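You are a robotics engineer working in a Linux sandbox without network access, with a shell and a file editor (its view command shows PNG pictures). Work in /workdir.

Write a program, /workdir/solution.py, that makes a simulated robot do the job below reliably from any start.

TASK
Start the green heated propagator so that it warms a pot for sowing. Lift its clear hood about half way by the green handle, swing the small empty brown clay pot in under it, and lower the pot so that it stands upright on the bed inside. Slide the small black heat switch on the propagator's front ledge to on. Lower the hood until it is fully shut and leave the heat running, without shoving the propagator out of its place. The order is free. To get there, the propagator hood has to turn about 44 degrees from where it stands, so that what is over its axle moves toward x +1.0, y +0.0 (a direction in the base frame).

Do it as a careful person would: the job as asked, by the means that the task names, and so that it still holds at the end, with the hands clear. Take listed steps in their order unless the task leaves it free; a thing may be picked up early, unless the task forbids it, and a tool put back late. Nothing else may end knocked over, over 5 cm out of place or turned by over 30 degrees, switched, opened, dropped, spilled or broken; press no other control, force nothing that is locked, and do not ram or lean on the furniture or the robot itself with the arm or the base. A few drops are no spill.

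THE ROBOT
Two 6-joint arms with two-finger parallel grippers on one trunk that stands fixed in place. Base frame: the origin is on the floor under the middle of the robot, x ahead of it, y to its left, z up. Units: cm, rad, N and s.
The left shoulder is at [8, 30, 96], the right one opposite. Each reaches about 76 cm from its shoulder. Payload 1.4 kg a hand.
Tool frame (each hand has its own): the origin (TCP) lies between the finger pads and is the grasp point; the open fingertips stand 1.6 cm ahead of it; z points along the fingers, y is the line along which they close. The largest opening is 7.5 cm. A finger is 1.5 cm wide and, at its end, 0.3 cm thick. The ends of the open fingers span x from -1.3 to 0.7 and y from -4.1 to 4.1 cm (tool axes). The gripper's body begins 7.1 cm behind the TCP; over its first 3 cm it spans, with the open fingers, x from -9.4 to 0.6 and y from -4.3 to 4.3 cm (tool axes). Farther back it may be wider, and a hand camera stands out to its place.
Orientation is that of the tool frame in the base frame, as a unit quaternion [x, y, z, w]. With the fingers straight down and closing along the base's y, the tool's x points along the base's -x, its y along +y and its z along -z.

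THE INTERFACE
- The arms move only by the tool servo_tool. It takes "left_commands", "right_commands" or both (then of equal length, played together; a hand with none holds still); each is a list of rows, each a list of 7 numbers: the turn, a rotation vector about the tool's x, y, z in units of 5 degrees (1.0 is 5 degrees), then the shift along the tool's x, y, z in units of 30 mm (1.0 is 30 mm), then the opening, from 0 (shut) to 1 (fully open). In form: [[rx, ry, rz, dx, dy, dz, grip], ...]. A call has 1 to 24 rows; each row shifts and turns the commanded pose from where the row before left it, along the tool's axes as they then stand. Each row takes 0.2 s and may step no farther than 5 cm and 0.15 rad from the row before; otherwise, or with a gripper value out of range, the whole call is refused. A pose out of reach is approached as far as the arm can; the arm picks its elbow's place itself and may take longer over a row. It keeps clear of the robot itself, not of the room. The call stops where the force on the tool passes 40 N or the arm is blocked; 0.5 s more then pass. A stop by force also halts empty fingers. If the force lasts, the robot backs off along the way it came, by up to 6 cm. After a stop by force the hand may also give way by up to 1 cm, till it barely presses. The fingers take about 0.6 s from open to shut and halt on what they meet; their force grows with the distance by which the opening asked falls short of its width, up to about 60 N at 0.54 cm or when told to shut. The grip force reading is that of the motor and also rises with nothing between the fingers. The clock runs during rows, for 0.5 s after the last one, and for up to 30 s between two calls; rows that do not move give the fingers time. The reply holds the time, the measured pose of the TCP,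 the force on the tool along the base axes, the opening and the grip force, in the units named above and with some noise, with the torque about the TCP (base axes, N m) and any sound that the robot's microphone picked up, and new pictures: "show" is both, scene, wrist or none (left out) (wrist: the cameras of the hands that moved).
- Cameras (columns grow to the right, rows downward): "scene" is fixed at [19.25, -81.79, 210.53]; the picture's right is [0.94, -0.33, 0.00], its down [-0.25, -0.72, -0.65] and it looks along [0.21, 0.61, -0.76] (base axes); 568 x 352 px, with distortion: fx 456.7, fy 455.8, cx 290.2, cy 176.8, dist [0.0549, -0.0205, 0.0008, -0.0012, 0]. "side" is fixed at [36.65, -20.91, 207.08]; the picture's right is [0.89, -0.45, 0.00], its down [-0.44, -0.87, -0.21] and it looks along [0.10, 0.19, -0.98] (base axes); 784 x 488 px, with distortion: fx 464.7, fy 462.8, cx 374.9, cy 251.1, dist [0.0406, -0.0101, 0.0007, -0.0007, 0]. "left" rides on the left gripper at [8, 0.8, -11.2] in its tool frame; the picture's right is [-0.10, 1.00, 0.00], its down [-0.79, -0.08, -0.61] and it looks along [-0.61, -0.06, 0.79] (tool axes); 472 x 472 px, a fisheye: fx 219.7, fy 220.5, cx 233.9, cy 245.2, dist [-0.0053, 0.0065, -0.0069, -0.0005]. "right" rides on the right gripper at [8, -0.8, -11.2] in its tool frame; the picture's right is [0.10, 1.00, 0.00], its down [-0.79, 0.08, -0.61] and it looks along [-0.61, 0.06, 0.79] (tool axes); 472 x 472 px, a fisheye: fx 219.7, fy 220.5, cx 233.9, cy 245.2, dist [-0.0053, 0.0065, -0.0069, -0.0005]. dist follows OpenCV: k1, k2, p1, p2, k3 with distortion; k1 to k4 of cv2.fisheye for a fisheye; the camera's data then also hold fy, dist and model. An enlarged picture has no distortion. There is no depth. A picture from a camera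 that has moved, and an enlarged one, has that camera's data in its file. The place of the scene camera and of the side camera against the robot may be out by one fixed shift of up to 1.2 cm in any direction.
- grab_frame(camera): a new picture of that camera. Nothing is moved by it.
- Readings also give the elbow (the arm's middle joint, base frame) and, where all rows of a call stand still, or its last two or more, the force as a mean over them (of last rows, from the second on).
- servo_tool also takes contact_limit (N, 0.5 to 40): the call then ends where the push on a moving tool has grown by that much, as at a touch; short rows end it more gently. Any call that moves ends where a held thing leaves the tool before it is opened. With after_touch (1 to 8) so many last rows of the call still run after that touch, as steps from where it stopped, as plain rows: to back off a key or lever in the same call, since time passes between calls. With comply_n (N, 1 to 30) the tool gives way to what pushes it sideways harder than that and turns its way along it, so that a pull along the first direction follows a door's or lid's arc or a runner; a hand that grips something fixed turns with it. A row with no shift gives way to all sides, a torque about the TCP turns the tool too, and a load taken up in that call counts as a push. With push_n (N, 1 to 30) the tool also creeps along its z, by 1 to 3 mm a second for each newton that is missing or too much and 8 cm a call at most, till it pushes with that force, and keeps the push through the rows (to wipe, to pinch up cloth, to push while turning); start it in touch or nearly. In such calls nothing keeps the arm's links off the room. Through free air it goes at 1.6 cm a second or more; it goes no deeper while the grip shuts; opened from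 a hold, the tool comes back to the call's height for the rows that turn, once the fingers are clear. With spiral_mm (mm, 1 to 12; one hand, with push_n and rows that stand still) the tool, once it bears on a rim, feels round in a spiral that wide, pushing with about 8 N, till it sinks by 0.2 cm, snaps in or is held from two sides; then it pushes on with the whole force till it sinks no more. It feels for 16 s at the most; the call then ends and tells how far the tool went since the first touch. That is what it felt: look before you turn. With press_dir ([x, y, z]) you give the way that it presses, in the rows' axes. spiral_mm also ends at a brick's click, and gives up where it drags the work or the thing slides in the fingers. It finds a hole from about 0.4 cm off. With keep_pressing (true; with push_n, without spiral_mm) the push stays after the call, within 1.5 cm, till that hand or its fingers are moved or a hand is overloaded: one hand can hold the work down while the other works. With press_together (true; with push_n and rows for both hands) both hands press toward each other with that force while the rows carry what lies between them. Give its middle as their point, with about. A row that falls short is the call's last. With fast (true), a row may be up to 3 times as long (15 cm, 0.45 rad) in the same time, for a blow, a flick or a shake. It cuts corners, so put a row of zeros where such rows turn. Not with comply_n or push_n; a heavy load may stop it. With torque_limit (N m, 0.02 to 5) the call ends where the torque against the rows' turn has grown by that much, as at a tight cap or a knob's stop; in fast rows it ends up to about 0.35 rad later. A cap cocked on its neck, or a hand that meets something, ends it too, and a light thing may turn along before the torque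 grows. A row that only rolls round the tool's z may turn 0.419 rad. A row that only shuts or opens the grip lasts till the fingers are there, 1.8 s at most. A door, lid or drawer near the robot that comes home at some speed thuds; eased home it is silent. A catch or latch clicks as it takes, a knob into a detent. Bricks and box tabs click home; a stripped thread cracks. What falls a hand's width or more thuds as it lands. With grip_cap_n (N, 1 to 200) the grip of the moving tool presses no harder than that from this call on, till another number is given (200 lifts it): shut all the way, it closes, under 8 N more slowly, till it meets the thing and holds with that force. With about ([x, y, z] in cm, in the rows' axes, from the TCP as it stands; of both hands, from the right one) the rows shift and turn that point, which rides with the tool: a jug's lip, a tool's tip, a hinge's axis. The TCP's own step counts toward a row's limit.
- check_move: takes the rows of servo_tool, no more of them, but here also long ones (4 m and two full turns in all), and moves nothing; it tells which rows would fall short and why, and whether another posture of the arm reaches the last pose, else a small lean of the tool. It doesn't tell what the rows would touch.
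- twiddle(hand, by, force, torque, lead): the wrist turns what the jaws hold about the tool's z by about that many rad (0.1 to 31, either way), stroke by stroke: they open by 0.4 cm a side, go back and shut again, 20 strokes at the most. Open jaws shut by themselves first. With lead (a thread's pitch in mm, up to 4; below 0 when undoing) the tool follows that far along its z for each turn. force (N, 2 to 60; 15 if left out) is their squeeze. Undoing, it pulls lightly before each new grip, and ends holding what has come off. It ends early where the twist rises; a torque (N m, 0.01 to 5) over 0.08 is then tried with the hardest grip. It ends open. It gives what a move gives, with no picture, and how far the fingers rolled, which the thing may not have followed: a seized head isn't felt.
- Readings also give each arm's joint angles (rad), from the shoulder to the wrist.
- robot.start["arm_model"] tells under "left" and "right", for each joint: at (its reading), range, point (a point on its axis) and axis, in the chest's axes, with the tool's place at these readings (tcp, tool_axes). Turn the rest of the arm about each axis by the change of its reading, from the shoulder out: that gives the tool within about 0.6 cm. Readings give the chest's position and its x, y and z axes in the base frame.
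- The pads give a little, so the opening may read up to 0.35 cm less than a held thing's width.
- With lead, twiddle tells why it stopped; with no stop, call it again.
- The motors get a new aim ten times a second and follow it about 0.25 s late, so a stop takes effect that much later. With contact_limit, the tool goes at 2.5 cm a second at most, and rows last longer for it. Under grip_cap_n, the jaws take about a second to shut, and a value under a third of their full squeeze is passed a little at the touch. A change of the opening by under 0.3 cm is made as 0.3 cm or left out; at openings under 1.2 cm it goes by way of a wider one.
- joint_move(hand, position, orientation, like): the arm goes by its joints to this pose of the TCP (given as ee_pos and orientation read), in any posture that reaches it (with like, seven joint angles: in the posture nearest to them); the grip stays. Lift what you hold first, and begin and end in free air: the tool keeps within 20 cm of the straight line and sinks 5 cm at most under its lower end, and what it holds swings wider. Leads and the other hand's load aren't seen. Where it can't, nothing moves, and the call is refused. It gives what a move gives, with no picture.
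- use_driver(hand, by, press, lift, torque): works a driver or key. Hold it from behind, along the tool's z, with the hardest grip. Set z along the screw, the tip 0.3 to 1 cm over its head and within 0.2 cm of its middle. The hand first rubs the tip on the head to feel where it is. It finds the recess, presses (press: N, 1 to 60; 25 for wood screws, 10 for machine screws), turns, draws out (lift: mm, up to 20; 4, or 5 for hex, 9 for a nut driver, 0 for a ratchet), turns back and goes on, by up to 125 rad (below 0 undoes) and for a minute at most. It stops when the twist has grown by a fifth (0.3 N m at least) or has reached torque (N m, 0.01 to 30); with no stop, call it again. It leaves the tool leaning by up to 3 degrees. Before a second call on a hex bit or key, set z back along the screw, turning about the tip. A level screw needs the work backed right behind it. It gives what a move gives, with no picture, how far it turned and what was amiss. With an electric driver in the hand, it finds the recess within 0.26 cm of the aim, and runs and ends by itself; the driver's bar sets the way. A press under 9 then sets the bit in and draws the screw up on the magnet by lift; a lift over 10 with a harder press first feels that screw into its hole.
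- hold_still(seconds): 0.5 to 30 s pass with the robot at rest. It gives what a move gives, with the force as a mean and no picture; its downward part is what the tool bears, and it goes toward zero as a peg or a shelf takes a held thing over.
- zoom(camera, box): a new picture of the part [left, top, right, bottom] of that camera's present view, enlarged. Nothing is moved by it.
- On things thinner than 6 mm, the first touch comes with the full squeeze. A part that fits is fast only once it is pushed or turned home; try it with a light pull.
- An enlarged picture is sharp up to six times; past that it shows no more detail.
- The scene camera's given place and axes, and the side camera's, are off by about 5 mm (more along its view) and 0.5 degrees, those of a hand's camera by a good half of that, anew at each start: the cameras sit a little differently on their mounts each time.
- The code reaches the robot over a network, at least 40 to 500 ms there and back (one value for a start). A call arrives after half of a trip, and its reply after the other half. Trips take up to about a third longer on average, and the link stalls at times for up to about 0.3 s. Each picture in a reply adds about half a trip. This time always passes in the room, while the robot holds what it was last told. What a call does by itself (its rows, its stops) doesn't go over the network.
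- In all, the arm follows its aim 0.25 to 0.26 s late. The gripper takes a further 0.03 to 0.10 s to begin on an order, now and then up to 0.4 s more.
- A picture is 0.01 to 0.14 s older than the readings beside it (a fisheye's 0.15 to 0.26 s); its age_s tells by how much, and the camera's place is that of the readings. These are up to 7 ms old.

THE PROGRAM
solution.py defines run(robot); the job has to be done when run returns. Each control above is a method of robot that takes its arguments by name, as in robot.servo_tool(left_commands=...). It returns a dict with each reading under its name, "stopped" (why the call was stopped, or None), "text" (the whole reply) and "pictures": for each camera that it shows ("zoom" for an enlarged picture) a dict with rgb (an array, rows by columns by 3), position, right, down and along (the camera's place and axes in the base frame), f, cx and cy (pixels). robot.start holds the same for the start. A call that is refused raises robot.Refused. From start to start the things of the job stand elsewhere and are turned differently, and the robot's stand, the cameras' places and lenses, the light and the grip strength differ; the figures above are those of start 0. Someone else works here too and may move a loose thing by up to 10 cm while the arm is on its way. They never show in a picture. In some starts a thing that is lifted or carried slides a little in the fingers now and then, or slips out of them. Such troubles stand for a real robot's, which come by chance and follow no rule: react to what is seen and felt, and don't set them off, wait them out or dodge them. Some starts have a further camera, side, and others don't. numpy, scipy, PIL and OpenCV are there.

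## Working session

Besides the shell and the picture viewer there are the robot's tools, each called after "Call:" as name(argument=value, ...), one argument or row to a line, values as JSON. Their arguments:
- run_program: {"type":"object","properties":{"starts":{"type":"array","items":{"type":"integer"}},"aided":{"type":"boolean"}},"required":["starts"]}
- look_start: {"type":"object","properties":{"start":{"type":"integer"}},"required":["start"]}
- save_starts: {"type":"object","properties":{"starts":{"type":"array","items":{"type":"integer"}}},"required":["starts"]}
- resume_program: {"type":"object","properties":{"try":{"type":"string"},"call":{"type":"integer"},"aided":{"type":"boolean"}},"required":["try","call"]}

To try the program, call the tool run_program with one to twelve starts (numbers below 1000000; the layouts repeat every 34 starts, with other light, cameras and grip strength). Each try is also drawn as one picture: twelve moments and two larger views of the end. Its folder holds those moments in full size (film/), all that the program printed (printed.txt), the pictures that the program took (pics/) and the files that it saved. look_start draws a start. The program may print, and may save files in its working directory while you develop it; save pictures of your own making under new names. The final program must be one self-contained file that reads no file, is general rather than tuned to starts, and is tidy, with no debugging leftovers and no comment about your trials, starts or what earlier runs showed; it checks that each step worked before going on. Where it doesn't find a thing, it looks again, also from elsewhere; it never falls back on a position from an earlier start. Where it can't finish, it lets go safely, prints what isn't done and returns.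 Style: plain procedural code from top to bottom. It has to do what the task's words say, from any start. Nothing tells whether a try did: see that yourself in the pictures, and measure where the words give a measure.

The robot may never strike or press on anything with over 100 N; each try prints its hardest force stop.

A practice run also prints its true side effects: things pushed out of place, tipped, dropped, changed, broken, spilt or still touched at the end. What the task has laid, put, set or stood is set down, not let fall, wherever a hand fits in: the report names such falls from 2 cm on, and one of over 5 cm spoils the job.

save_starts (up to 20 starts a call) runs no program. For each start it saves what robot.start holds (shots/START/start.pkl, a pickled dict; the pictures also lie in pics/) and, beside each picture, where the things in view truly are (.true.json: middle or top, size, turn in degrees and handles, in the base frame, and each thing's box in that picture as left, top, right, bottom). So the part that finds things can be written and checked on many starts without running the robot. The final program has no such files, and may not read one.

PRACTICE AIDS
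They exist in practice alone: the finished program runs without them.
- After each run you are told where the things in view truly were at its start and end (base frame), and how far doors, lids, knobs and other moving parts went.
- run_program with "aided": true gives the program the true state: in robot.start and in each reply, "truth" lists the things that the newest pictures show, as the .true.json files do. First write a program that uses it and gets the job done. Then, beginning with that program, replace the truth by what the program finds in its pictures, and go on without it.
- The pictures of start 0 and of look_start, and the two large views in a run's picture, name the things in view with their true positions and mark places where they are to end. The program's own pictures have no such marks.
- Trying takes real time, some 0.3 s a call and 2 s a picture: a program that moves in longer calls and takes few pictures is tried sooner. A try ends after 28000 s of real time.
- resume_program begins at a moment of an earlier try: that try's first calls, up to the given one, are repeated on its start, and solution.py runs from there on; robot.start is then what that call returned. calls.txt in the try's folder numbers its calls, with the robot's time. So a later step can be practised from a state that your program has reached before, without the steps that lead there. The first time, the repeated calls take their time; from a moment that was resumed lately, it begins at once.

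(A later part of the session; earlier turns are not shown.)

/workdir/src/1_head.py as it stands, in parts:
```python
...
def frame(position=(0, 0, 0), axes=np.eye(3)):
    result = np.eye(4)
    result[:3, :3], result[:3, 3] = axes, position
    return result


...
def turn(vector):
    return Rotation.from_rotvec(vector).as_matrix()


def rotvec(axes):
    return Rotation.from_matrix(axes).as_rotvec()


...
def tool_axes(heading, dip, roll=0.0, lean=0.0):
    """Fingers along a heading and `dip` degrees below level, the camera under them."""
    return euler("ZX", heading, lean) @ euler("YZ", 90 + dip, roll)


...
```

```bash
cd /workdir && cat arm0.py && cat u.py && cat m.py && cat t7.py && cat solution.py | head -150 && ls runs
```

```text
def tool_axes(yaw,pitch,roll=0):
    R0=np.array([[0,0,1],[0,1,0],[-1,0,0.]])
    return Rotation.from_euler('ZY',[yaw,pitch],degrees=True).as_matrix()@R0@Rotation.from_euler('z',roll,degrees=True).as_matrix()
def read(r,h): return frame(r[h+'_ee_pos'],Rotation.from_quat(r[h+'_orientation']).as_matrix())
def rows_to(A,B,g,step=3.0,rstep=0.12):
    rv=rotvec(A[:3,:3].T@B[:3,:3]);dp=B[:3,3]-A[:3,3]
    n=int(max(1,np.ceil(np.linalg.norm(dp)/step),np.ceil(np.linalg.norm(rv)/rstep)))
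    return [[float(x) for x in [*(rv/n/np.radians(5)),*((A[:3,:3]@turn(rv*i/n)).T@dp/n/3),g]] for i in range(n)]
S={}
def tr(r,n):
    for t in r.get('truth',[]):
        if t['name']==n: return t
    return {}
def go(robot,h,T,g,step=3.0,tag='',**k):
    rows=rows_to(S[h],T,g,step)
    for i in range(0,len(rows),24): r=robot.servo_tool(**{h+'_commands':rows[i:i+24]},**k)
    S[h]=T;Q=read(r,h)
    print(f"{tag} t={r['t']} {h} pos={Q[:3,3]} err={(Q-T)[:3,3].round(2)} rerr={np.degrees(rotvec(Q[:3,:3]@T[:3,:3].T)).round(1)} F={r[h+'_force']} w={r[h+'_grip_width']} gf={r[h+'_gripper_force']} stop={r['stopped']}",
      'hood',tr(r,'propagator hood').get('now'),'sw',tr(r,'heat switch').get('now'),'prop',tr(r,'heated propagator').get('centre'),tr(r,'heated propagator').get('yaw'),'pot',tr(r,'clay pot').get('centre'),tr(r,'clay pot').get('tilt'),[l for l in r['text'].split('\n') if not l.startswith(('left','right','chest','t:'))])
    return r
def see(pic,guess,shape=shut_shape):
    px=outline(pic,green_mask(pic['rgb']),pic['rgb'][...,0],30)
    T,miss=fit(shape,pic,px,guess,np.array([3,3,3,.1,.1,.1]),30,np.array([13,0,4.]))
    print('see',T[:3,3].round(2),np.degrees(rotvec(T[:3,:3])).round(2),(abs(miss)<.005).sum())
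    return T
import json,numpy as np,cv2
from PIL import Image
from lib0 import *
def load(f):
    c=json.load(open(f+'.json'))
    for k in('position','right','down','along','dist'):
        if k in c:c[k]=np.array(c[k],float)
    c['rgb']=np.array(Image.open(f+'.png').convert('RGB'));return c
def ray(c,uv):
    uv=np.array(uv,float).reshape(-1,1,2)
    K=np.array([[c['f'],0,c['cx']],[0,c.get('fy',c['f']),c['cy']],[0,0,1]])
    if c.get('model')=='fisheye': n=cv2.fisheye.undistortPoints(uv,K,c['dist'])[:,0]
    else: n=cv2.undistortPoints(uv,K,c.get('dist',np.zeros(5)))[:,0]
    d=n[:,:1]*c['right']+n[:,1:]*c['down']+c['along'];return d/np.linalg.norm(d,axis=1,keepdims=True)
def tri(obs):
    A=np.zeros((3,3));b=np.zeros(3)
    for c,uv in obs:
        d=ray(c,uv)[0];M=np.eye(3)-np.outer(d,d);A+=M;b+=M@c['position']
    return np.linalg.solve(A,b)
def onplane(c,uv,z,ax=2):
    d=ray(c,uv);return c['position']+d*((z-c['position'][ax])/d[:,ax:ax+1])
import sys,numpy as np
from PIL import Image
from mont import mont
out,cols=sys.argv[1],int(sys.argv[2]); fs=sys.argv[3:]
sc=1
if fs[0].startswith('x'): sc=float(fs[0][1:]); fs=fs[1:]
ims=[Image.open(f).convert('RGB') for f in fs]
ims=[np.array(i.resize((int(i.width*sc),int(i.height*sc)),Image.LANCZOS)) for i in ims]
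mont(ims,cols,out,['/'.join(f.split('/')[-3::2]) for f in fs])
import glob,json,time
from u import load
from vv import *
for d in sorted(glob.glob('runs/006*')):
    T={t['name']:t for t in json.load(open(d+'/truth.json'))};P0=np.array(T['heated propagator']['centre'])-[13,0,3.7];p0=np.array(T['clay pot']['centre'])-[0,0,3.5]
    t=time.time();P,s=search_propagator(load(d+'/pics/003_left'));out=[f'{d[9:]} {time.time()-t:.1f}s {(P[:3,3]-P0).round(1)} {s:.2f}']
    for n in('006','007','011'):
        c=load(d+f'/pics/{n}_left');P,s=see_propagator(c,P);h=see_hood(c,P,0);sw=see_switch(c,P);out.append(f'{(P[:3,3]-P0).round(1)} {s:.2f} h={h if h is None else round(h,1)} sw={sw[0] if sw[0] is None else round(sw[0],2)},{sw[1]}')
    print(*out,sep=' | ');out=[]
    for n in('004','012','013'):
        c=load(d+f'/pics/{n}_right');Q,s=search_pot(c,87);out.append(f'{(Q[:3,3]-p0).round(1)} {np.degrees(Q[:2,2]).round(1)} {s:.2f}')
    c=load(d+f'/pics/004_right');P,s=see_propagator(c,P);out.append(f'{(P[:3,3]-P0).round(1)} {np.degrees(P[:2,2]).round(1)} {s:.2f}')
    print('    ',*out,sep=' | ')
import cv2
import numpy as np
from scipy import ndimage
from scipy.spatial.transform import Rotation

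PIVOT = np.array([30.4, 0.0, 7.6])
HANDLE = np.array([-3.2, 0.0, 14.0])
DIAL = np.array([-2.0, 6.0, 5.2])
LAMP = np.array([-2.0, -1.0, 5.1])
PAR = dict(rc=1.2, re=0.5, lw=11.0, lh=5.0, lr=0.5, hw=4.5, hr=0.5, hb=1.0, z0=0.0, lz0=0.0, grow=0.0, top=7.5)

def unit(v):
    return v / np.linalg.norm(v, axis=-1, keepdims=True)

def frame(position=(0, 0, 0), axes=np.eye(3)):
    T = np.eye(4)
    T[:3, :3], T[:3, 3] = axes, position
    return T

def turn(vector):
    return Rotation.from_rotvec(vector).as_matrix()

def rotvec(axes):
    return Rotation.from_matrix(axes).as_rotvec()

def apply(T, points):
    return np.asarray(points, float) @ T[:3, :3].T + T[:3, 3]

inv = np.linalg.inv

def camera_frame(pic):
    return frame(pic["position"], np.column_stack([pic["right"], pic["down"], pic["along"]]))

def lens(pic):
    K = np.array([[pic["f"], 0, pic["cx"]], [0, pic.get("fy", pic["f"]), pic["cy"]], [0, 0, 1.0]])
    return K, np.array(pic.get("dist", np.zeros(5)), float)

def project(pic, points):
    X = apply(inv(camera_frame(pic)), np.atleast_2d(points))
    X[:, 2] = np.maximum(X[:, 2], 1e-3)
    model = cv2.fisheye if pic.get("model") == "fisheye" else cv2
    return model.projectPoints(X[:, None], np.zeros(3), np.zeros(3), *lens(pic))[0][:, 0]

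def rays(pic, pixels):
    model = cv2.fisheye if pic.get("model") == "fisheye" else cv2
    n = model.undistortPoints(np.array(pixels, float).reshape(-1, 1, 2), *lens(pic))[:, 0]
    return unit(np.column_stack([n, np.ones(len(n))]) @ camera_frame(pic)[:3, :3].T)

def corner(a, b, radius):
    a, b = a + radius, b + radius
    return np.hypot(np.maximum(a, 0), np.maximum(b, 0)) + np.minimum(np.maximum(a, b), 0) - radius

def base_shape(p):
    x, y, z = np.moveaxis(p, -1, 0); P=PAR
    tray = corner(corner(abs(x - 15) - 15, abs(y) - 21, P['rc']), np.maximum(z-P['top'],P['z0']-z), P['re'])
    ledge = corner(corner(abs(x) - 4, abs(y) - P['lw'], P['lr']), np.maximum(z-P['lh'],P['lz0']-z), P['lr'])
    return np.minimum(tray, ledge)

def handle_shape(p):
    x, y, z = np.moveaxis(p - HANDLE, -1, 0); P=PAR
    return np.maximum(np.hypot(corner(-x, abs(y) - P['hw'], P['hb']), z) - P['hr'], x - 3.3)

def shut_shape(p):
    return np.minimum(base_shape(p), handle_shape(p))

def green_mask(rgb):
    r, g, b = np.moveaxis(cv2.GaussianBlur(rgb.astype(np.float32), (0, 0), 0.8), -1, 0)
    return (g > 1.18 * r + 3) & (g > 1.08 * b + 2)

def outline(pic, mask, value, least, count=500):
    """Sub-pixel points of the mask's border at which value rises outward by at least `least`."""
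    mask = ndimage.binary_fill_holes(ndimage.binary_opening(mask))
    v, u = np.nonzero(mask & ~ndimage.binary_erosion(mask, border_value=1))
    soft = cv2.GaussianBlur(mask.astype(np.float32), (0, 0), 1.5)
    dv, du = np.gradient(soft)
    normal = -unit(np.column_stack([du[v, u], dv[v, u]]) + 1e-9)
    steps = np.arange(-3, 4.01, 0.25)
    line = np.column_stack([u, v])[:, None] + steps[:, None] * normal[:, None]
    profile = ndimage.map_coordinates(value.astype(np.float32), [line[..., 1], line[..., 0]], order=1, mode="nearest")
    slope = np.gradient(profile, axis=1)
    weight = np.maximum(slope - 0.5 * slope.max(axis=1, keepdims=True), 1e-9)
    points = (line * weight[..., None]).sum(1) / weight.sum(1)[:, None]
    points = points[profile[:, -3:].mean(1) - profile[:, 4:10].mean(1) > least]
    return points[:: len(points) // count + 1]

def graze(shape, T, eye, directions, size, centre):
    """Where each ray passes closest to (or deepest in) the shape: local points and ranges."""
    origin, d = apply(inv(T), eye), directions @ T[:3, :3]
    t = np.maximum(d @ (centre - origin), 0)
    for span, n in ((size, 81), (size / 40, 11)):
        ts = np.maximum(t[:, None] + np.linspace(-span, span, n), 2.0)
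        best = np.argmin(shape(origin + ts[..., None] * d[:, None]) / ts, axis=1)
        t = ts[np.arange(len(d)), best]
    return origin + t[:, None] * d, t

def fit(shape, pic, pixels, guess, slack, size, centre, marks=(), rough=0.08, iters=16):
    eye, directions = np.array(pic["position"], float), rays(pic, pixels)
    T = guess.copy()
    fine=0.004
    for scale in np.r_[np.geomspace(rough, fine, iters), fine, fine]:
        p, t = graze(shape, T, eye, directions, size, centre)
        miss = shape(p) / t
        n = np.stack([shape(p + e) - shape(p - e) for e in 0.02 * np.eye(3)], 1) / 0.04
        d = directions @ T[:3, :3]
        n -= d * (n * d).sum(1, keepdims=True)
        w = 1 / (1 + (miss / scale) ** 2) / (3 * scale)
        A = [np.column_stack([n, np.cross(p, n)]) * (w / t)[:, None], np.diag(1 / slack)]
        off = inv(T) @ guess
        b = [miss * w, np.r_[off[:3, 3], rotvec(off[:3, :3])] / slack]
        x = np.linalg.lstsq(np.vstack(A), np.concatenate(b), rcond=None)[0]
        T = T @ frame(x[:3], turn(x[3:]))
    return T, miss

def tool_axes(yaw,pitch,roll=0):
    R0=np.array([[0,0,1],[0,1,0],[-1,0,0.]])
    return Rotation.from_euler('ZY',[yaw,pitch],degrees=True).as_matrix()@R0@Rotation.from_euler('z',roll,degrees=True).as_matrix()
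def read(r,h): return frame(r[h+'_ee_pos'],Rotation.from_quat(r[h+'_orientation']).as_matrix())
def rows_to(A,B,g,step=3.0,rstep=0.12):
    rv=rotvec(A[:3,:3].T@B[:3,:3]);dp=B[:3,3]-A[:3,3]
    n=int(max(1,np.ceil(np.linalg.norm(dp)/step),np.ceil(np.linalg.norm(rv)/rstep)))
    return [[float(x) for x in [*(rv/n/np.radians(5)),*((A[:3,:3]@turn(rv*i/n)).T@dp/n/3),g]] for i in range(n)]
S={}
def tr(r,n):
    for t in r.get('truth',[]):
        if t['name']==n: return t
    return {}
def go(robot,h,T,g,step=3.0,tag='',**k):
    rows=rows_to(S[h],T,g,step)
    for i in range(0,len(rows),24): r=robot.servo_tool(**{h+'_commands':rows[i:i+24]},**k)
    S[h]=T;Q=read(r,h)
    print(f"{tag} t={r['t']} {h} pos={Q[:3,3]} err={(Q-T)[:3,3].round(2)} rerr={np.degrees(rotvec(Q[:3,:3]@T[:3,:3].T)).round(1)} F={r[h+'_force']} w={r[h+'_grip_width']} gf={r[h+'_gripper_force']} stop={r['stopped']}",
      'hood',tr(r,'propagator hood').get('now'),'sw',tr(r,'heat switch').get('now'),'prop',tr(r,'heated propagator').get('centre'),tr(r,'heated propagator').get('yaw'),'pot',tr(r,'clay pot').get('centre'),tr(r,'clay pot').get('tilt'),[l for l in r['text'].split('\n') if not l.startswith(('left','right','chest','t:'))])
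    return r
def see(pic,guess,shape=shut_shape):
    px=outline(pic,green_mask(pic['rgb']),pic['rgb'][...,0],30)
    T,miss=fit(shape,pic,px,guess,np.array([3,3,3,.1,.1,.1]),30,np.array([13,0,4.]))
    print('see',T[:3,3].round(2),np.degrees(rotvec(T[:3,:3])).round(2),(abs(miss)<.005).sum())
    return T
import builtins,json
def run(robot):
    global print
    log=open('log.txt','w')
    print=lambda *a: builtins.print(*a,file=log,flush=True)
    r=robot.start
    for h in('left','right'): S[h]=read(r,h)
    yc=tr(r,'heated propagator')['centre'][1]
    pot=np.array(tr(r,'clay pot')['centre'])
    json.dump(r['truth'],open('truth.json','w'))
    P0=frame([56,yc,87])
    for h in('left','right'): go(robot,h,frame([-5,0,1])@S[h],1)
003_start0
004_start0
005_start0
005_start10
005_start8
006_start10
006_start15
006_start23
006_start28
006_start5
006_start8
```

```bash
cd /workdir && cat tab.py && python tab.py | head -50 && cat shots/0/pics/000_scene.true.json | head -120; ls shots/0 shots/0/pics
```

```text
import json,glob,pickle,numpy as np,os
def truth(s):
    T={}
    for f in glob.glob(f'shots/{s}/pics/*.true.json'):
        for t in json.load(open(f))['things']: T.setdefault(t['name'],t)
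    return T
if __name__=='__main__':
  for s in sorted(map(int,os.listdir('shots'))):
    T=truth(s); d=pickle.load(open(f'shots/{s}/start.pkl','rb'))
    g=lambda n,k:T.get(n,{}).get(k)
    print(s,'prop',g('heated propagator','centre'),g('heated propagator','size'),g('heated propagator','yaw'),'hood',g('propagator hood','handles'),g('propagator hood','pivot'),g('propagator hood','now'),'sw',g('heat switch','handles'),g('heat switch','axis'),g('heat switch','shut_open'),'pot',g('clay pot','centre'),g('clay pot','size'),list(d['pictures']))
0 prop [69.0, 23.0, 90.7] [34.0, 42.0, 7.5] 0.0 hood [[52.8, 23.0, 101.0]] [86.4, 23.0, 94.6] -0.0 sw [[54.0, 17.5, 93.2]] [0.0, -1.0, 0.0] [0.0, 1.4] pot [57.4, -34.0, 90.5] [7.6, 7.4, 7.0] ['scene', 'right', 'left', 'side']
1 prop [69.0, 28.0, 90.7] [34.0, 42.0, 7.5] 0.0 hood [[52.8, 28.0, 101.0]] [86.4, 28.0, 94.6] -0.0 sw [[54.0, 22.5, 93.2]] [0.0, -1.0, 0.0] [0.0, 1.4] pot [57.7, -30.7, 90.5] [7.6, 7.4, 7.0] ['scene', 'right', 'left', 'side']
2 prop [69.0, 23.0, 90.7] [34.0, 42.0, 7.5] 0.0 hood [[52.8, 23.0, 101.0]] [86.4, 23.0, 94.6] -0.0 sw [[54.0, 17.5, 93.2]] [0.0, -1.0, 0.0] [0.0, 1.4] pot [54.7, -26.8, 90.5] [7.6, 7.4, 7.0] ['scene', 'right', 'left', 'side']
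3 prop [69.0, 23.0, 90.7] [34.0, 42.0, 7.5] 0.0 hood [[52.8, 23.0, 101.0]] [86.4, 23.0, 94.6] -0.0 sw [[54.0, 17.5, 93.2]] [0.0, -1.0, 0.0] [0.0, 1.4] pot [67.4, -34.2, 90.5] [7.6, 7.4, 7.0] ['scene', 'right', 'left', 'side']
4 prop [69.0, 23.0, 90.7] [34.0, 42.0, 7.5] 0.0 hood [[52.8, 23.0, 101.0]] [86.4, 23.0, 94.6] -0.0 sw [[54.0, 17.5, 93.2]] [0.0, -1.0, 0.0] [0.0, 1.4] pot [54.3, -37.1, 90.5] [7.6, 7.4, 7.0] ['scene', 'right', 'left', 'side']
5 prop [69.0, 23.0, 90.7] [34.0, 42.0, 7.5] 0.0 hood [[52.8, 23.0, 101.0]] [86.4, 23.0, 94.6] -0.0 sw [[54.0, 17.5, 93.2]] [0.0, -1.0, 0.0] [0.0, 1.4] pot [50.8, -33.7, 90.5] [7.6, 7.4, 7.0] ['scene', 'right', 'left', 'side']
6 prop [69.0, 23.0, 90.7] [34.0, 42.0, 7.5] 0.0 hood [[52.8, 23.0, 101.0]] [86.4, 23.0, 94.6] -0.0 sw [[54.0, 17.5, 93.2]] [0.0, -1.0, 0.0] [0.0, 1.4] pot [57.3, -32.4, 90.5] [7.6, 7.4, 7.0] ['scene', 'right', 'left', 'side']
7 prop [69.0, 23.0, 90.7] [34.0, 42.0, 7.5] 0.0 hood [[52.8, 23.0, 101.0]] [86.4, 23.0, 94.6] -0.0 sw [[54.0, 17.5, 93.2]] [0.0, -1.0, 0.0] [0.0, 1.4] pot [59.1, -30.6, 90.5] [7.6, 7.4, 7.0] ['scene', 'right', 'left', 'side']
8 prop [69.0, 18.0, 90.7] [34.0, 42.0, 7.5] 0.0 hood [[52.8, 18.0, 101.0]] [86.4, 18.0, 94.6] -0.0 sw [[54.0, 12.5, 93.2]] [0.0, -1.0, 0.0] [0.0, 1.4] pot [63.3, -47.3, 90.5] [7.6, 7.4, 7.0] ['scene', 'right', 'left', 'side']
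9 prop [69.0, 18.0, 90.7] [34.0, 42.0, 7.5] 0.0 hood [[52.8, 18.0, 101.0]] [86.4, 18.0, 94.6] -0.0 sw [[54.0, 12.5, 93.2]] [0.0, -1.0, 0.0] [0.0, 1.4] pot [60.9, -44.0, 90.5] [7.6, 7.4, 7.0] ['scene', 'right', 'left', 'side']
10 prop [69.0, 33.0, 90.7] [34.0, 42.0, 7.5] 0.0 hood [[52.8, 33.0, 101.0]] [86.4, 33.0, 94.6] -0.0 sw [[54.0, 27.5, 93.2]] [0.0, -1.0, 0.0] [0.0, 1.4] pot [55.7, -27.8, 90.5] [7.6, 7.4, 7.0] ['scene', 'right', 'left', 'side']
11 prop [69.0, 28.0, 90.7] [34.0, 42.0, 7.5] 0.0 hood [[52.8, 28.0, 101.0]] [86.4, 28.0, 94.6] -0.0 sw [[54.0, 22.5, 93.2]] [0.0, -1.0, 0.0] [0.0, 1.4] pot [58.3, -31.1, 90.5] [7.6, 7.4, 7.0] ['scene', 'right', 'left', 'side']
12 prop [69.0, 23.0, 90.7] [34.0, 42.0, 7.5] 0.0 hood [[52.8, 23.0, 101.0]] [86.4, 23.0, 94.6] -0.0 sw [[54.0, 17.5, 93.2]] [0.0, -1.0, 0.0] [0.0, 1.4] pot [52.8, -42.2, 90.5] [7.6, 7.4, 7.0] ['scene', 'right', 'left', 'side']
13 prop [69.0, 23.0, 90.7] [34.0, 42.0, 7.5] 0.0 hood [[52.8, 23.0, 101.0]] [86.4, 23.0, 94.6] -0.0 sw [[54.0, 17.5, 93.2]] [0.0, -1.0, 0.0] [0.0, 1.4] pot [68.8, -30.0, 90.5] [7.6, 7.4, 7.0] ['scene', 'right', 'left', 'side']
14 prop [69.0, 18.0, 90.7] [34.0, 42.0, 7.5] 0.0 hood [[52.8, 18.0, 101.0]] [86.4, 18.0, 94.6] -0.0 sw [[54.0, 12.5, 93.2]] [0.0, -1.0, 0.0] [0.0, 1.4] pot [60.6, -43.1, 90.5] [7.6, 7.4, 7.0] ['scene', 'right', 'left', 'side']
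15 prop [69.0, 28.0, 90.7] [34.0, 42.0, 7.5] 0.0 hood [[52.8, 28.0, 101.0]] [86.4, 28.0, 94.6] -0.0 sw [[54.0, 22.5, 93.2]] [0.0, -1.0, 0.0] [0.0, 1.4] pot [65.3, -33.0, 90.5] [7.6, 7.4, 7.0] ['scene', 'right', 'left', 'side']
16 prop [69.0, 28.0, 90.7] [34.0, 42.0, 7.5] 0.0 hood [[52.8, 28.0, 101.0]] [86.4, 28.0, 94.6] -0.0 sw [[54.0, 22.5, 93.2]] [0.0, -1.0, 0.0] [0.0, 1.4] pot [53.3, -28.6, 90.5] [7.6, 7.4, 7.0] ['scene', 'right', 'left', 'side']
17 prop [69.0, 23.0, 90.7] [34.0, 42.0, 7.5] 0.0 hood [[52.8, 23.0, 101.0]] [86.4, 23.0, 94.6] -0.0 sw [[54.0, 17.5, 93.2]] [0.0, -1.0, 0.0] [0.0, 1.4] pot [65.3, -21.5, 90.5] [7.6, 7.4, 7.0] ['scene', 'right', 'left', 'side']
18 prop [69.0, 23.0, 90.7] [34.0, 42.0, 7.5] 0.0 hood [[52.8, 23.0, 101.0]] [86.4, 23.0, 94.6] -0.0 sw [[54.0, 17.5, 93.2]] [0.0, -1.0, 0.0] [0.0, 1.4] pot [59.2, -23.9, 90.5] [7.6, 7.4, 7.0] ['scene', 'right', 'left', 'side']
19 prop [69.0, 18.0, 90.7] [34.0, 42.0, 7.5] 0.0 hood [[52.8, 18.0, 101.0]] [86.4, 18.0, 94.6] -0.0 sw [[54.0, 12.5, 93.2]] [0.0, -1.0, 0.0] [0.0, 1.4] pot [56.1, -40.5, 90.5] [7.6, 7.4, 7.0] ['scene', 'right', 'left', 'side']
20 prop [69.0, 23.0, 90.7] [34.0, 42.0, 7.5] 0.0 hood [[52.8, 23.0, 101.0]] [86.4, 23.0, 94.6] -0.0 sw [[54.0, 17.5, 93.2]] [0.0, -1.0, 0.0] [0.0, 1.4] pot [58.2, -32.2, 90.5] [7.6, 7.4, 7.0] ['scene', 'right', 'left', 'side']
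21 prop [69.0, 18.0, 90.7] [34.0, 42.0, 7.5] 0.0 hood [[52.8, 18.0, 101.0]] [86.4, 18.0, 94.6] -0.0 sw [[54.0, 12.5, 93.2]] [0.0, -1.0, 0.0] [0.0, 1.4] pot [64.5, -33.7, 90.5] [7.6, 7.4, 7.0] ['scene', 'right', 'left', 'side']
22 prop [69.0, 23.0, 90.7] [34.0, 42.0, 7.5] 0.0 hood [[52.8, 23.0, 101.0]] [86.4, 23.0, 94.6] -0.0 sw [[54.0, 17.5, 93.2]] [0.0, -1.0, 0.0] [0.0, 1.4] pot [53.1, -42.3, 90.5] [7.6, 7.4, 7.0] ['scene', 'right', 'left', 'side']
23 prop [69.0, 28.0, 90.7] [34.0, 42.0, 7.5] 0.0 hood [[52.8, 28.0, 101.0]] [86.4, 28.0, 94.6] -0.0 sw [[54.0, 22.5, 93.2]] [0.0, -1.0, 0.0] [0.0, 1.4] pot [57.4, -20.0, 90.5] [7.6, 7.4, 7.0] ['scene', 'right', 'left', 'side']
24 prop [69.0, 18.0, 90.7] [34.0, 42.0, 7.5] 0.0 hood [[52.8, 18.0, 101.0]] [86.4, 18.0, 94.6] -0.0 sw [[54.0, 12.5, 93.2]] [0.0, -1.0, 0.0] [0.0, 1.4] pot [61.9, -51.4, 90.5] [7.6, 7.4, 7.0] ['scene', 'right', 'left', 'side']
25 prop [69.0, 23.0, 90.7] [34.0, 42.0, 7.5] 0.0 hood [[52.8, 23.0, 101.0]] [86.4, 23.0, 94.6] -0.0 sw [[54.0, 17.5, 93.2]] [0.0, -1.0, 0.0] [0.0, 1.4] pot [54.1, -35.4, 90.5] [7.6, 7.4, 7.0] ['scene', 'right', 'left', 'side']
26 prop [69.0, 23.0, 90.7] [34.0, 42.0, 7.5] 0.0 hood [[52.8, 23.0, 101.0]] [86.4, 23.0, 94.6] -0.0 sw [[54.0, 17.5, 93.2]] [0.0, -1.0, 0.0] [0.0, 1.4] pot [63.9, -38.6, 90.5] [7.6, 7.4, 7.0] ['scene', 'right', 'left', 'side']
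27 prop [69.0, 23.0, 90.7] [34.0, 42.0, 7.5] 0.0 hood [[52.8, 23.0, 101.0]] [86.4, 23.0, 94.6] -0.0 sw [[54.0, 17.5, 93.2]] [0.0, -1.0, 0.0] [0.0, 1.4] pot [54.4, -44.9, 90.5] [7.6, 7.4, 7.0] ['scene', 'right', 'left', 'side']
28 prop [69.0, 23.0, 90.7] [34.0, 42.0, 7.5] 0.0 hood [[52.8, 23.0, 101.0]] [86.4, 23.0, 94.6] -0.0 sw [[54.0, 17.5, 93.2]] [0.0, -1.0, 0.0] [0.0, 1.4] pot [68.9, -36.3, 90.5] [7.6, 7.4, 7.0] ['scene', 'right', 'left', 'side']
29 prop [69.0, 18.0, 90.7] [34.0, 42.0, 7.5] 0.0 hood [[52.8, 18.0, 101.0]] [86.4, 18.0, 94.6] -0.0 sw [[54.0, 12.5, 93.2]] [0.0, -1.0, 0.0] [0.0, 1.4] pot [53.9, -37.1, 90.5] [7.6, 7.4, 7.0] ['scene', 'right', 'left', 'side']
30 prop [69.0, 23.0, 90.7] [34.0, 42.0, 7.5] 0.0 hood [[52.8, 23.0, 101.0]] [86.4, 23.0, 94.6] -0.0 sw [[54.0, 17.5, 93.2]] [0.0, -1.0, 0.0] [0.0, 1.4] pot [62.3, -46.4, 90.5] [7.6, 7.4, 7.0] ['scene', 'right', 'left', 'side']
31 prop [69.0, 18.0, 90.7] [34.0, 42.0, 7.5] 0.0 hood [[52.8, 18.0, 101.0]] [86.4, 18.0, 94.6] -0.0 sw [[54.0, 12.5, 93.2]] [0.0, -1.0, 0.0] [0.0, 1.4] pot [68.3, -26.5, 90.5] [7.6, 7.4, 7.0] ['scene', 'right', 'left', 'side']
32 prop [69.0, 23.0, 90.7] [34.0, 42.0, 7.5] 0.0 hood [[52.8, 23.0, 101.0]] [86.4, 23.0, 94.6] -0.0 sw [[54.0, 17.5, 93.2]] [0.0, -1.0, 0.0] [0.0, 1.4] pot [56.4, -44.5, 90.5] [7.6, 7.4, 7.0] ['scene', 'right', 'left', 'side']
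33 prop [69.0, 23.0, 90.7] [34.0, 42.0, 7.5] 0.0 hood [[52.8, 23.0, 101.0]] [86.4, 23.0, 94.6] -0.0 sw [[54.0, 17.5, 93.2]] [0.0, -1.0, 0.0] [0.0, 1.4] pot [65.1, -44.2, 90.5] [7.6, 7.4, 7.0] ['scene', 'right', 'left', 'side']
34 prop [69.0, 23.0, 90.7] [34.0, 42.0, 7.5] 0.0 hood [[52.8, 23.0, 101.0]] [86.4, 23.0, 94.6] -0.0 sw [[54.0, 17.5, 93.2]] [0.0, -1.0, 0.0] [0.0, 1.4] pot [57.4, -34.0, 90.5] [7.6, 7.4, 7.0] ['scene', 'right', 'left', 'side']
35 prop [69.0, 28.0, 90.7] [34.0, 42.0, 7.5] 0.0 hood [[52.8, 28.0, 101.0]] [86.4, 28.0, 94.6] -0.0 sw [[54.0, 22.5, 93.2]] [0.0, -1.0, 0.0] [0.0, 1.4] pot [57.7, -30.7, 90.5] [7.6, 7.4, 7.0] ['scene', 'right', 'left', 'side']
36 prop [69.0, 23.0, 90.7] [34.0, 42.0, 7.5] 0.0 hood [[52.8, 23.0, 101.0]] [86.4, 23.0, 94.6] -0.0 sw [[54.0, 17.5, 93.2]] [0.0, -1.0, 0.0] [0.0, 1.4] pot [54.7, -26.8, 90.5] [7.6, 7.4, 7.0] ['scene', 'right', 'left', 'side']
37 prop [69.0, 23.0, 90.7] [34.0, 42.0, 7.5] 0.0 hood [[52.8, 23.0, 101.0]] [86.4, 23.0, 94.6] -0.0 sw [[54.0, 17.5, 93.2]] [0.0, -1.0, 0.0] [0.0, 1.4] pot [67.4, -34.2, 90.5] [7.6, 7.4, 7.0] ['scene', 'right', 'left', 'side']
38 prop [69.0, 23.0, 90.7] [34.0, 42.0, 7.5] 0.0 hood [[52.8, 23.0, 101.0]] [86.4, 23.0, 94.6] -0.0 sw [[54.0, 17.5, 93.2]] [0.0, -1.0, 0.0] [0.0, 1.4] pot [54.3, -37.1, 90.5] [7.6, 7.4, 7.0] ['scene', 'right', 'left', 'side']
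39 prop [69.0, 23.0, 90.7] [34.0, 42.0, 7.5] 0.0 hood [[52.8, 23.0, 101.0]] [86.4, 23.0, 94.6] -0.0 sw [[54.0, 17.5, 93.2]] [0.0, -1.0, 0.0] [0.0, 1.4] pot [50.8, -33.7, 90.5] [7.6, 7.4, 7.0] ['scene', 'right', 'left', 'side']
{"time_s": 0.0, "things": [{"name": "propagator hood", "centre": [70.7, 23.0, 102.8], "handles": [[52.8, 23.0, 101.0]], "moves": "turns", "axis": [0.0, 1.0, 0.0], "pivot": [86.4, 23.0, 94.6], "now": -0.0, "shut_open": [0.0, 100.0], "box": [271, 76, 402, 199]}, {"name": "clay pot", "centre": [57.4, -34.0, 90.5], "size": [7.6, 7.4, 7.0], "yaw": 144.0, "tilt": 0, "foot_top_z": [87.0, 94.0], "box": [350, 285, 377, 319]}, {"name": "propagator bed", "top": [71.0, 23.0, 89.8], "size": [27.6, 39.6], "yaw": 0.0}, {"name": "heat switch", "centre": [54.0, 17.5, 92.9], "handles": [[54.0, 17.5, 93.2]], "moves": "slides", "axis": [0.0, -1.0, 0.0], "now": 0.0, "shut_open": [0.0, 1.4], "box": [287, 166, 293, 174]}, {"name": "broad bean seed", "centre": [53.6, -9.1, 87.7], "size": [2.4, 1.5, 0.7], "yaw": -13.0, "tilt": 0, "foot_top_z": [87.4, 88.1], "box": [312, 238, 320, 243]}, {"name": "broad bean seed", "centre": [56.4, -9.1, 87.7], "size": [2.4, 1.5, 0.7], "yaw": 2.0, "tilt": 0, "foot_top_z": [87.4, 88.1], "box": [321, 236, 328, 241]}, {"name": "bean saucer", "centre": [55.0, -8.0, 88.0], "size": [10.0, 9.8, 2.1], "yaw": 0.0, "tilt": 0, "foot_top_z": [87.0, 89.1], "box": [303, 222, 335, 249]}, {"name": "broad bean seed", "centre": [53.6, -6.9, 87.7], "size": [2.4, 1.5, 0.7], "yaw": 3.0, "tilt": 0, "foot_top_z": [87.4, 88.1], "box": [310, 233, 317, 237]}, {"name": "broad bean seed", "centre": [56.4, -6.9, 87.7], "size": [2.4, 1.5, 0.7], "yaw": -12.0, "tilt": 0, "foot_top_z": [87.4, 88.1], "box": [318, 230, 325, 235]}, {"name": "heated propagator", "centre": [69.0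, 23.0, 90.7], "size": [34.0, 42.0, 7.5], "yaw": 0.0, "tilt": 0, "foot_top_z": [87.0, 94.5], "box": [270, 101, 394, 212]}, {"name": "vent slider", "centre": [71.0, 20.5, 106.7], "handles": [[71.0, 20.5, 107.6]], "moves": "slides", "axis": [0.0, 1.0, 0.0], "now": 0.0, "shut_open": [0.0, 4.8], "box": [320, 117, 351, 133]}, {"name": "top chest drawer", "centre": [69.3, 55.0, 74.4], "handles": [[47.4, 55.0, 76.1]], "moves": "slides", "axis": [-1.0, 0.0, 0.0], "now": 0.0, "shut_open": [0.0, 44.5]}, {"name": "right store cupboard door", "centre": [50.7, -42.7, 49.0], "handles": [[47.4, -24.8, 70.7]], "moves": "turns", "axis": [0.0, 0.0, 1.0], "pivot": [49.8, -65.0, 49.0], "now": 0.0, "shut_open": [0.0, 108.0], "box": [309, 309, 336, 354]}, {"name": "soaking saucer", "centre": [59.0, 68.0, 89.0], "size": [15.6, 15.2, 4.1], "yaw": 0.0, "tilt": 0, "foot_top_z": [87.0, 91.1], "box": [243, 74, 280, 103]}]}shots/0:
pics
start.pkl

shots/0/pics:
000_left.json
000_left.png
000_left.true.json
000_right.json
000_right.png
000_right.true.json
000_scene.json
000_scene.png
000_scene.true.json
000_side.json
000_side.png
000_side.true.json
```

View /workdir/start0/pics/000_scene.png

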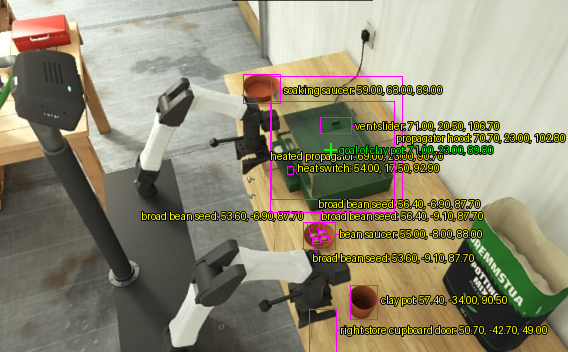

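```bash
cd /workdir && cat src/1_head.py > solution.py && cat >> solution.py <<'EOF'
def read(r,h): return frame(r[h+'_ee_pos'],Rotation.from_quat(r[h+'_orientation']).as_matrix())
def rows_to(A,B,g,step=3.0,rstep=0.12):
    rv=rotvec(A[:3,:3].T@B[:3,:3]);dp=B[:3,3]-A[:3,3]
    n=int(max(1,np.ceil(np.linalg.norm(dp)/step),np.ceil(np.linalg.norm(rv)/rstep)))
    return [[float(x) for x in [*(rv/n/np.radians(5)),*((A[:3,:3]@turn(rv*i/n)).T@dp/n/3),g]] for i in range(n)]
import builtins
def run(robot):
    log=open('log.txt','w')
    print=lambda *a: builtins.print(*a,file=log,flush=True)
    S={'a':read(robot.start,'right')}
    print(robot.start['arm_model']['right'])
    def go(T,step=3.0):
        rows=rows_to(S['a'],T,1,step)
        for i in range(0,len(rows),24): r=robot.servo_tool(right_commands=rows[i:i+24])
        S['a']=T;Q=read(r,'right')
        print('go',T[:3,3].round(1),'err',(Q-T)[:3,3].round(2),np.degrees(rotvec(Q[:3,:3]@T[:3,:3].T)).round(1),r['right_joint angles'],r['stopped'],[l for l in r['text'].split('\n') if not l.startswith(('left','right_','chest','t:'))])
    def pose(R,dip,z,h=5,dh=0): return frame([6+R*np.cos(np.radians(h)),-30+R*np.sin(np.radians(h)),z],tool_axes(h+dh,dip,0,6))
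    go(frame([-5,0,1])@S['a']); go(frame([36,-30,109],tool_axes(0,60))); go(pose(56,35,100))
    for z in (95,101):
      for dh in (0,-12):
        for dip in (45,40,35,30,25,20,15,10):
            rows=rows_to(S['a'],pose(60,dip,z,5,dh),1,10,1)
            n0=len(rows)
            rows+=rows_to(pose(60,dip,z,5,dh),pose(80,dip,z,5,dh),1,1.0001)
            r=robot.check_move(right_commands=rows)
            print(z,dh,dip,n0,r['text'][:330].replace('\n',' | '))
    for R in (60,63,65,67,69,71,65,60): go(pose(R,35,96),1.0)
    for R in (60,66,68,70,72,74,76,70,60): go(pose(R,20,97),1.0)
EOF
```

```text
(no output)
```

Call:
run_program(
  starts=[8],
  aided=true,
)

```text
start 8: the program ran to its end; ended at 35 s after 52 calls; force stops 0; side effects: none; picture: runs/007_start8/film.png
truly, at the start (base frame, cm): propagator hood middle [70.7, 18.0, 102.8], turned to -0.0 degrees (shut 0.0, open 100.0); clay pot middle [63.3, -47.3, 90.5], turned 147.0 degrees; propagator bed top [71.0, 18.0, 89.8], turned 0.0 degrees; heat switch middle [54.0, 12.5, 92.9], slid to 0.0 (shut 0.0, open 1.4); broad bean seed middle [53.6, -14.1, 87.7], turned -13.0 degrees; broad bean seed middle [53.6, -11.9, 87.7], turned 3.0 degrees; bean saucer middle [55.0, -13.0, 88.0], turned 0.0 degrees; broad bean seed middle [56.4, -14.1, 87.7], turned 2.0 degrees; broad bean seed middle [56.4, -11.9, 87.7], turned -12.0 degrees; heated propagator middle [69.0, 18.0, 90.7], turned 0.0 degrees; soaking saucer middle [59.0, 63.0, 89.0], turned 0.0 degrees; top chest drawer middle [69.3, 50.0, 74.4], slid to 0.0 (shut 0.0, open 44.5); vent slider middle [71.0, 15.5, 106.7], slid to 0.0 (shut 0.0, open 4.8); right store cupboard door middle [50.7, -47.7, 49.0], turned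 to 0.0 degrees (shut 0.0, open 108.0)
truly, at the end (base frame, cm): propagator hood middle [70.7, 18.0, 102.8], turned to -0.0 degrees (shut 0.0, open 100.0); clay pot middle [63.3, -47.3, 90.5], turned 147.0 degrees; propagator bed top [71.0, 18.0, 89.8], turned 0.0 degrees; heat switch middle [54.0, 12.5, 92.9], slid to 0.0 (shut 0.0, open 1.4); broad bean seed middle [56.4, -14.1, 87.7], turned 2.0 degrees; broad bean seed middle [53.6, -14.1, 87.7], turned -13.0 degrees; bean saucer middle [55.0, -13.0, 88.0], turned 0.0 degrees; broad bean seed middle [56.4, -11.9, 87.7], turned -12.0 degrees; broad bean seed middle [53.6, -11.9, 87.7], turned 3.0 degrees; heated propagator middle [69.0, 18.0, 90.7], turned 0.0 degrees; bag of potting mix middle [89.0, -50.0, 104.4], turned -90.0 degrees; soaking saucer middle [59.0, 63.0, 89.0], turned 0.0 degrees; top chest drawer middle [69.3, 50.0, 74.4], slid to 0.0 (shut 0.0, open 44.5); vent slider middle [71.0, 15.5, 106.7], slid to 0.0 (shut 0.0, open 4.8)
truly, parts that move: propagator hood turns from 0 (shut) to 100 (open) degrees: -0 at the start, -0 to -0 on the way, -0 at the end; heat switch slides from 0 (shut) to 14 (open) mm: 0 at the start, 0 to 0 on the way, 0 at the end; top chest drawer slides from 0 (shut) to 445 (open) mm: 0 at the start, 0 to 0 on the way, 0 at the end; vent slider slides from 0 (shut) to 48 (open) mm: 0 at the start, 0 to 0 on the way, 0 at the end; right store cupboard door turns from 0 (shut) to 108 (open) degrees: 0 at the start, 0 to 0 on the way, 0 at the end
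```

```bash
cd /workdir && cat $(ls -d runs/* | tail -1)/log.txt | cut -c1-420
```

```text
{'at': [0.00436, 0.46722, 0.0, 1.62944, 1.04249, 1.56608, -0.00524], 'range': [[-2.58309, 3.01942], [-1.53589, 2.05949], [0.0, 0.0], [0.03491, 3.05433], [-1.53589, 1.53589], [0.03491, 3.10669], [-2.05949, 2.05949]], 'point': [[6.0, -30.0, -4.09], [8.0, -29.99, 0.0], [8.0, -29.99, 0.0], [19.89, -29.94, 23.57], [44.09, -29.83, 16.46], [48.06, -29.82, 9.07], [44.12, -29.82, 5.53]], 'axis': [[0.0, 0.0, 1.0], [-0.0044, 1.
go [ 34.8 -29.8  89.4] err [-0.02  0.09 -0.19] [-0.1  0.5  0.1] [0.007, 0.283, 0.0, 1.855, 1.009, 1.566, -0.005] None ["right joints allow a turn about the tool's z of: [2.094, -2.094]"]
go [ 36. -30. 109.] err [-0.13  0.27 -0.52] [-0.1  0.5  0.2] [0.009, -0.136, 0.0, 1.566, 1.196, 1.573, 0.003] None ["right joints allow a turn about the tool's z of: [2.094, -2.094]"]
go [ 61.8 -25.1 100. ] err [-0.39 -0.19  0.12] [-0.4  0.2 -0. ] [0.056, 0.447, 0.0, 1.456, 0.284, 1.489, 0.063] None ["right joints allow a turn about the tool's z of: [1.92, -2.094]"]
95 0 45 1 right hand would fall short: row 6, 7, 8, 9, 10, 11, 12, 13, 14, 15, 16, 17, 18, 19, 20, 21 (row 6: the arm is stretched; short by 1.0 cm and 0.0 rad; no clear posture reaches the last pose from here)
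95 0 40 1 right hand would fall short: row 8, 9, 10, 11, 12, 13, 14, 15, 16, 17, 18, 19, 20, 21 (row 8: the arm is stretched; short by 0.9 cm and 0.0 rad; no clear posture reaches the last pose from here)
95 0 35 1 right hand would fall short: row 10, 11, 12, 13, 14, 15, 16, 17, 18, 19, 20, 21 (row 10: the arm is stretched; short by 0.8 cm and 0.0 rad; no clear posture reaches the last pose from here)
95 0 30 1 right hand would fall short: row 12, 13, 14, 15, 16, 17, 18, 19, 20, 21 (row 12: the arm is stretched; short by 0.9 cm and 0.0 rad; no clear posture reaches the last pose from here)
95 0 25 1 right hand would fall short: row 14, 15, 16, 17, 18, 19, 20, 21 (row 14: the arm is stretched; short by 1.3 cm and 0.0 rad; no clear posture reaches the last pose from here)
95 0 20 1 right hand would fall short: row 15, 16, 17, 18, 19, 20, 21 (row 15: the arm is stretched; short by 0.6 cm and 0.0 rad; no clear posture reaches the last pose from here)
95 0 15 1 right hand would fall short: row 17, 18, 19, 20, 21 (row 17: the arm is stretched; short by 1.2 cm and 0.0 rad; no clear posture reaches the last pose from here)
95 0 10 1 right hand would fall short: row 18, 19, 20, 21 (row 18: the arm is stretched; short by 0.9 cm and 0.0 rad; no clear posture reaches the last pose from here)
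95 -12 45 1 right hand would fall short: row 6, 7, 8, 9, 10, 11, 12, 13, 14, 15, 16, 17, 18, 19, 20, 21 (row 6: the arm is stretched; short by 0.9 cm and 0.0 rad; no clear posture reaches the last pose from here)
95 -12 40 1 right hand would fall short: row 8, 9, 10, 11, 12, 13, 14, 15, 16, 17, 18, 19, 20, 21 (row 8: the arm is stretched; short by 0.8 cm and 0.0 rad; no clear posture reaches the last pose from here)
95 -12 35 1 right hand would fall short: row 10, 11, 12, 13, 14, 15, 16, 17, 18, 19, 20, 21 (row 10: the arm is stretched; short by 0.7 cm and 0.0 rad; no clear posture reaches the last pose from here)
95 -12 30 1 right hand would fall short: row 12, 13, 14, 15, 16, 17, 18, 19, 20, 21 (row 12: the arm is stretched; short by 0.9 cm and 0.0 rad; no clear posture reaches the last pose from here)
95 -12 25 1 right hand would fall short: row 14, 15, 16, 17, 18, 19, 20, 21 (row 14: the arm is stretched; short by 1.2 cm and 0.0 rad; no clear posture reaches the last pose from here)
95 -12 20 1 right hand would fall short: row 15, 16, 17, 18, 19, 20, 21 (row 15: the arm is stretched; short by 0.8 cm and 0.0 rad; no clear posture reaches the last pose from here)
95 -12 15 1 right hand would fall short: row 16, 17, 18, 19, 20, 21 (row 16: the arm is stretched; short by 0.4 cm and 0.0 rad; no clear posture reaches the last pose from here)
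95 -12 10 1 right hand would fall short: row 17, 18, 19, 20, 21 (row 17: the arm is stretched; short by 0.3 cm and 0.0 rad; no clear posture reaches the last pose from here)
101 0 45 1 right hand would fall short: row 3, 4, 5, 6, 7, 8, 9, 10, 11, 12, 13, 14, 15, 16, 17, 18, 19, 20, 21 (row 3: the arm is stretched; short by 0.9 cm and 0.0 rad; no clear posture reaches the last pose from here)
101 0 40 1 right hand would fall short: row 5, 6, 7, 8, 9, 10, 11, 12, 13, 14, 15, 16, 17, 18, 19, 20, 21 (row 5: the arm is stretched; short by 0.5 cm and 0.0 rad; no clear posture reaches the last pose from here)
101 0 35 1 right hand would fall short: row 8, 9, 10, 11, 12, 13, 14, 15, 16, 17, 18, 19, 20, 21 (row 8: the arm is stretched; short by 1.2 cm and 0.0 rad; no clear posture reaches the last pose from here)
101 0 30 1 right hand would fall short: row 10, 11, 12, 13, 14, 15, 16, 17, 18, 19, 20, 21 (row 10: the arm is stretched; short by 1.1 cm and 0.0 rad; no clear posture reaches the last pose from here)
101 0 25 1 right hand would fall short: row 12, 13, 14, 15, 16, 17, 18, 19, 20, 21 (row 12: the arm is stretched; short by 1.1 cm and 0.0 rad; no clear posture reaches the last pose from here)
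101 0 20 1 right hand would fall short: row 13, 14, 15, 16, 17, 18, 19, 20, 21 (row 13: the arm is stretched; short by 0.4 cm and 0.0 rad; no clear posture reaches the last pose from here)
101 0 15 1 right hand would fall short: row 15, 16, 17, 18, 19, 20, 21 (row 15: the arm is stretched; short by 0.8 cm and 0.0 rad; no clear posture reaches the last pose from here)
101 0 10 1 right hand would fall short: row 17, 18, 19, 20, 21 (row 17: the arm is stretched; short by 1.1 cm and 0.0 rad; no clear posture reaches the last pose from here)
101 -12 45 1 right hand would fall short: row 3, 4, 5, 6, 7, 8, 9, 10, 11, 12, 13, 14, 15, 16, 17, 18, 19, 20, 21 (row 3: the arm is stretched; short by 0.8 cm and 0.0 rad; no clear posture reaches the last pose from here)
101 -12 40 1 right hand would fall short: row 5, 6, 7, 8, 9, 10, 11, 12, 13, 14, 15, 16, 17, 18, 19, 20, 21 (row 5: the arm is stretched; short by 0.3 cm and 0.0 rad; no clear posture reaches the last pose from here)
101 -12 35 1 right hand would fall short: row 8, 9, 10, 11, 12, 13, 14, 15, 16, 17, 18, 19, 20, 21 (row 8: the arm is stretched; short by 1.2 cm and 0.0 rad; no clear posture reaches the last pose from here)
101 -12 30 1 right hand would fall short: row 10, 11, 12, 13, 14, 15, 16, 17, 18, 19, 20, 21 (row 10: the arm is stretched; short by 1.1 cm and 0.0 rad; no clear posture reaches the last pose from here)
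101 -12 25 1 right hand would fall short: row 12, 13, 14, 15, 16, 17, 18, 19, 20, 21 (row 12: the arm is stretched; short by 1.1 cm and 0.0 rad; no clear posture reaches the last pose from here)
101 -12 20 1 right hand would fall short: row 13, 14, 15, 16, 17, 18, 19, 20, 21 (row 13: the arm is stretched; short by 0.6 cm and 0.0 rad; no clear posture reaches the last pose from here)
101 -12 15 1 right hand would fall short: row 15, 16, 17, 18, 19, 20, 21 (row 15: the arm is stretched; short by 1.0 cm and 0.0 rad; no clear posture reaches the last pose from here)
101 -12 10 1 right hand would fall short: row 16, 17, 18, 19, 20, 21 (row 16: the arm is stretched; short by 0.6 cm and 0.0 rad; no clear posture reaches the last pose from here)
go [ 65.8 -24.8  96. ] err [-0.31 -0.26  0.12] [-0.5  0.4 -0. ] [0.056, 0.637, 0.0, 1.321, 0.23, 1.491, 0.063] None ["right joints allow a turn about the tool's z of: [1.92, -2.094]"]
go [ 68.8 -24.5  96. ] err [-0.04 -0.29  0.53] [-0.4 -0.7  0.1] [0.058, 0.77, 0.0, 1.093, 0.305, 1.491, 0.063] None ["right joints allow a turn about the tool's z of: [1.92, -2.094]"]
go [ 70.8 -24.3  96. ] err [ 0.03 -0.27  0.6 ] [-0.5 -0.8  0. ] [0.058, 0.885, 0.0, 0.89, 0.393, 1.491, 0.063] None ["right joints allow a turn about the tool's z of: [1.92, -2.094]"]
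go [ 72.7 -24.2  96. ] err [-0.05 -0.08  0.63] [-0.4 -0.8  0.3] [0.063, 1.033, 0.0, 0.611, 0.522, 1.491, 0.063] None ["right joints allow a turn about the tool's z of: [1.92, -2.094]"]
go [ 74.7 -24.   96. ] err [-1.2  -0.04  0.63] [-0.3 -0.7  0.1] [0.065, 1.187, 0.0, 0.309, 0.674, 1.492, 0.066] None ['right hand out of reach, approached as far as the arm can: row 2 (row 2: the arm is stretched; short by 1.1 cm and 0.0 rad)', "right joints allow a turn about the tool's z of: [1.92, -2.094]"]
go [ 76.7 -23.8  96. ] err [-3.19 -0.21  0.64] [-0.2 -0.7  0.3] [0.065, 1.187, 0.0, 0.309, 0.674, 1.492, 0.066] None ['right hand out of reach, approached as far as the arm can: row 1 (row 1: the arm is stretched; short by 0.7 cm and 0.0 rad)', "right joints allow a turn about the tool's z of: [1.92, -2.094]"]
go [ 70.8 -24.3  96. ] err [-3.08 -0.41 -0.87] [-0.4  0.9  0.1] [0.059, 0.747, 0.0, 1.171, 0.278, 1.491, 0.065] None ["right joints allow a turn about the tool's z of: [1.92, -2.094]"]
go [ 65.8 -24.8  96. ] err [-3.16 -0.33 -0.86] [-0.4  0.9 -0.1] [0.058, 0.534, 0.0, 1.517, 0.145, 1.491, 0.065] None ["right joints allow a turn about the tool's z of: [1.92, -2.094]"]
go [ 65.8 -24.8  97. ] err [-3.02 -0.34 -0.9 ] [-0.3  1.   0.2] [0.061, 0.447, 0.0, 1.817, -0.326, 1.508, 0.084] None ["right joints allow a turn about the tool's z of: [1.92, -2.094]"]
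go [ 71.7 -24.2  97. ] err [-3.23 -0.36  0.37] [-0.2 -0.5  0.1] [0.065, 0.634, 0.0, 1.494, -0.216, 1.511, 0.086] None ["right joints allow a turn about the tool's z of: [1.92, -2.094]"]
go [ 73.7 -24.1  97. ] err [-3.19 -0.4   0.4 ] [-0.2 -0.6  0.3] [0.065, 0.71, 0.0, 1.361, -0.164, 1.511, 0.086] None ["right joints allow a turn about the tool's z of: [1.92, -2.094]"]
go [ 75.7 -23.9  97. ] err [-3.2  -0.36  0.51] [-0.2 -0.6  0.1] [0.066, 0.794, 0.0, 1.211, -0.098, 1.513, 0.086] None ["right joints allow a turn about the tool's z of: [1.92, -2.094]"]
go [ 77.7 -23.7  97. ] err [-3.22 -0.4   0.6 ] [-0.3 -0.7  0.2] [0.066, 0.89, 0.0, 1.038, -0.021, 1.513, 0.086] None ["right joints allow a turn about the tool's z of: [1.92, -2.094]"]
go [ 79.7 -23.6  97. ] err [-3.21 -0.4   0.61] [-0.2 -0.8  0.3] [0.066, 1.007, 0.0, 0.822, 0.073, 1.513, 0.086] None ["right joints allow a turn about the tool's z of: [1.92, -2.094]"]
go [ 81.7 -23.4  97. ] err [-3.18 -0.16  0.5 ] [-0.2 -0.5  0.3] [0.072, 1.232, 0.0, 0.386, 0.291, 1.515, 0.087] None ["right joints allow a turn about the tool's z of: [1.92, -2.094]"]
go [ 75.7 -23.9  97. ] err [-3.06 -0.33 -1.29] [-0.4  1.4  0.2] [0.066, 0.831, 0.0, 1.19, -0.077, 1.515, 0.086] None ["right joints allow a turn about the tool's z of: [1.92, -2.094]"]
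go [ 65.8 -24.8  97. ] err [-3.02 -0.27 -0.89] [-0.4  1.   0.2] [0.063, 0.449, 0.0, 1.813, -0.325, 1.513, 0.084] None ["right joints allow a turn about the tool's z of: [1.92, -2.094]"]
```

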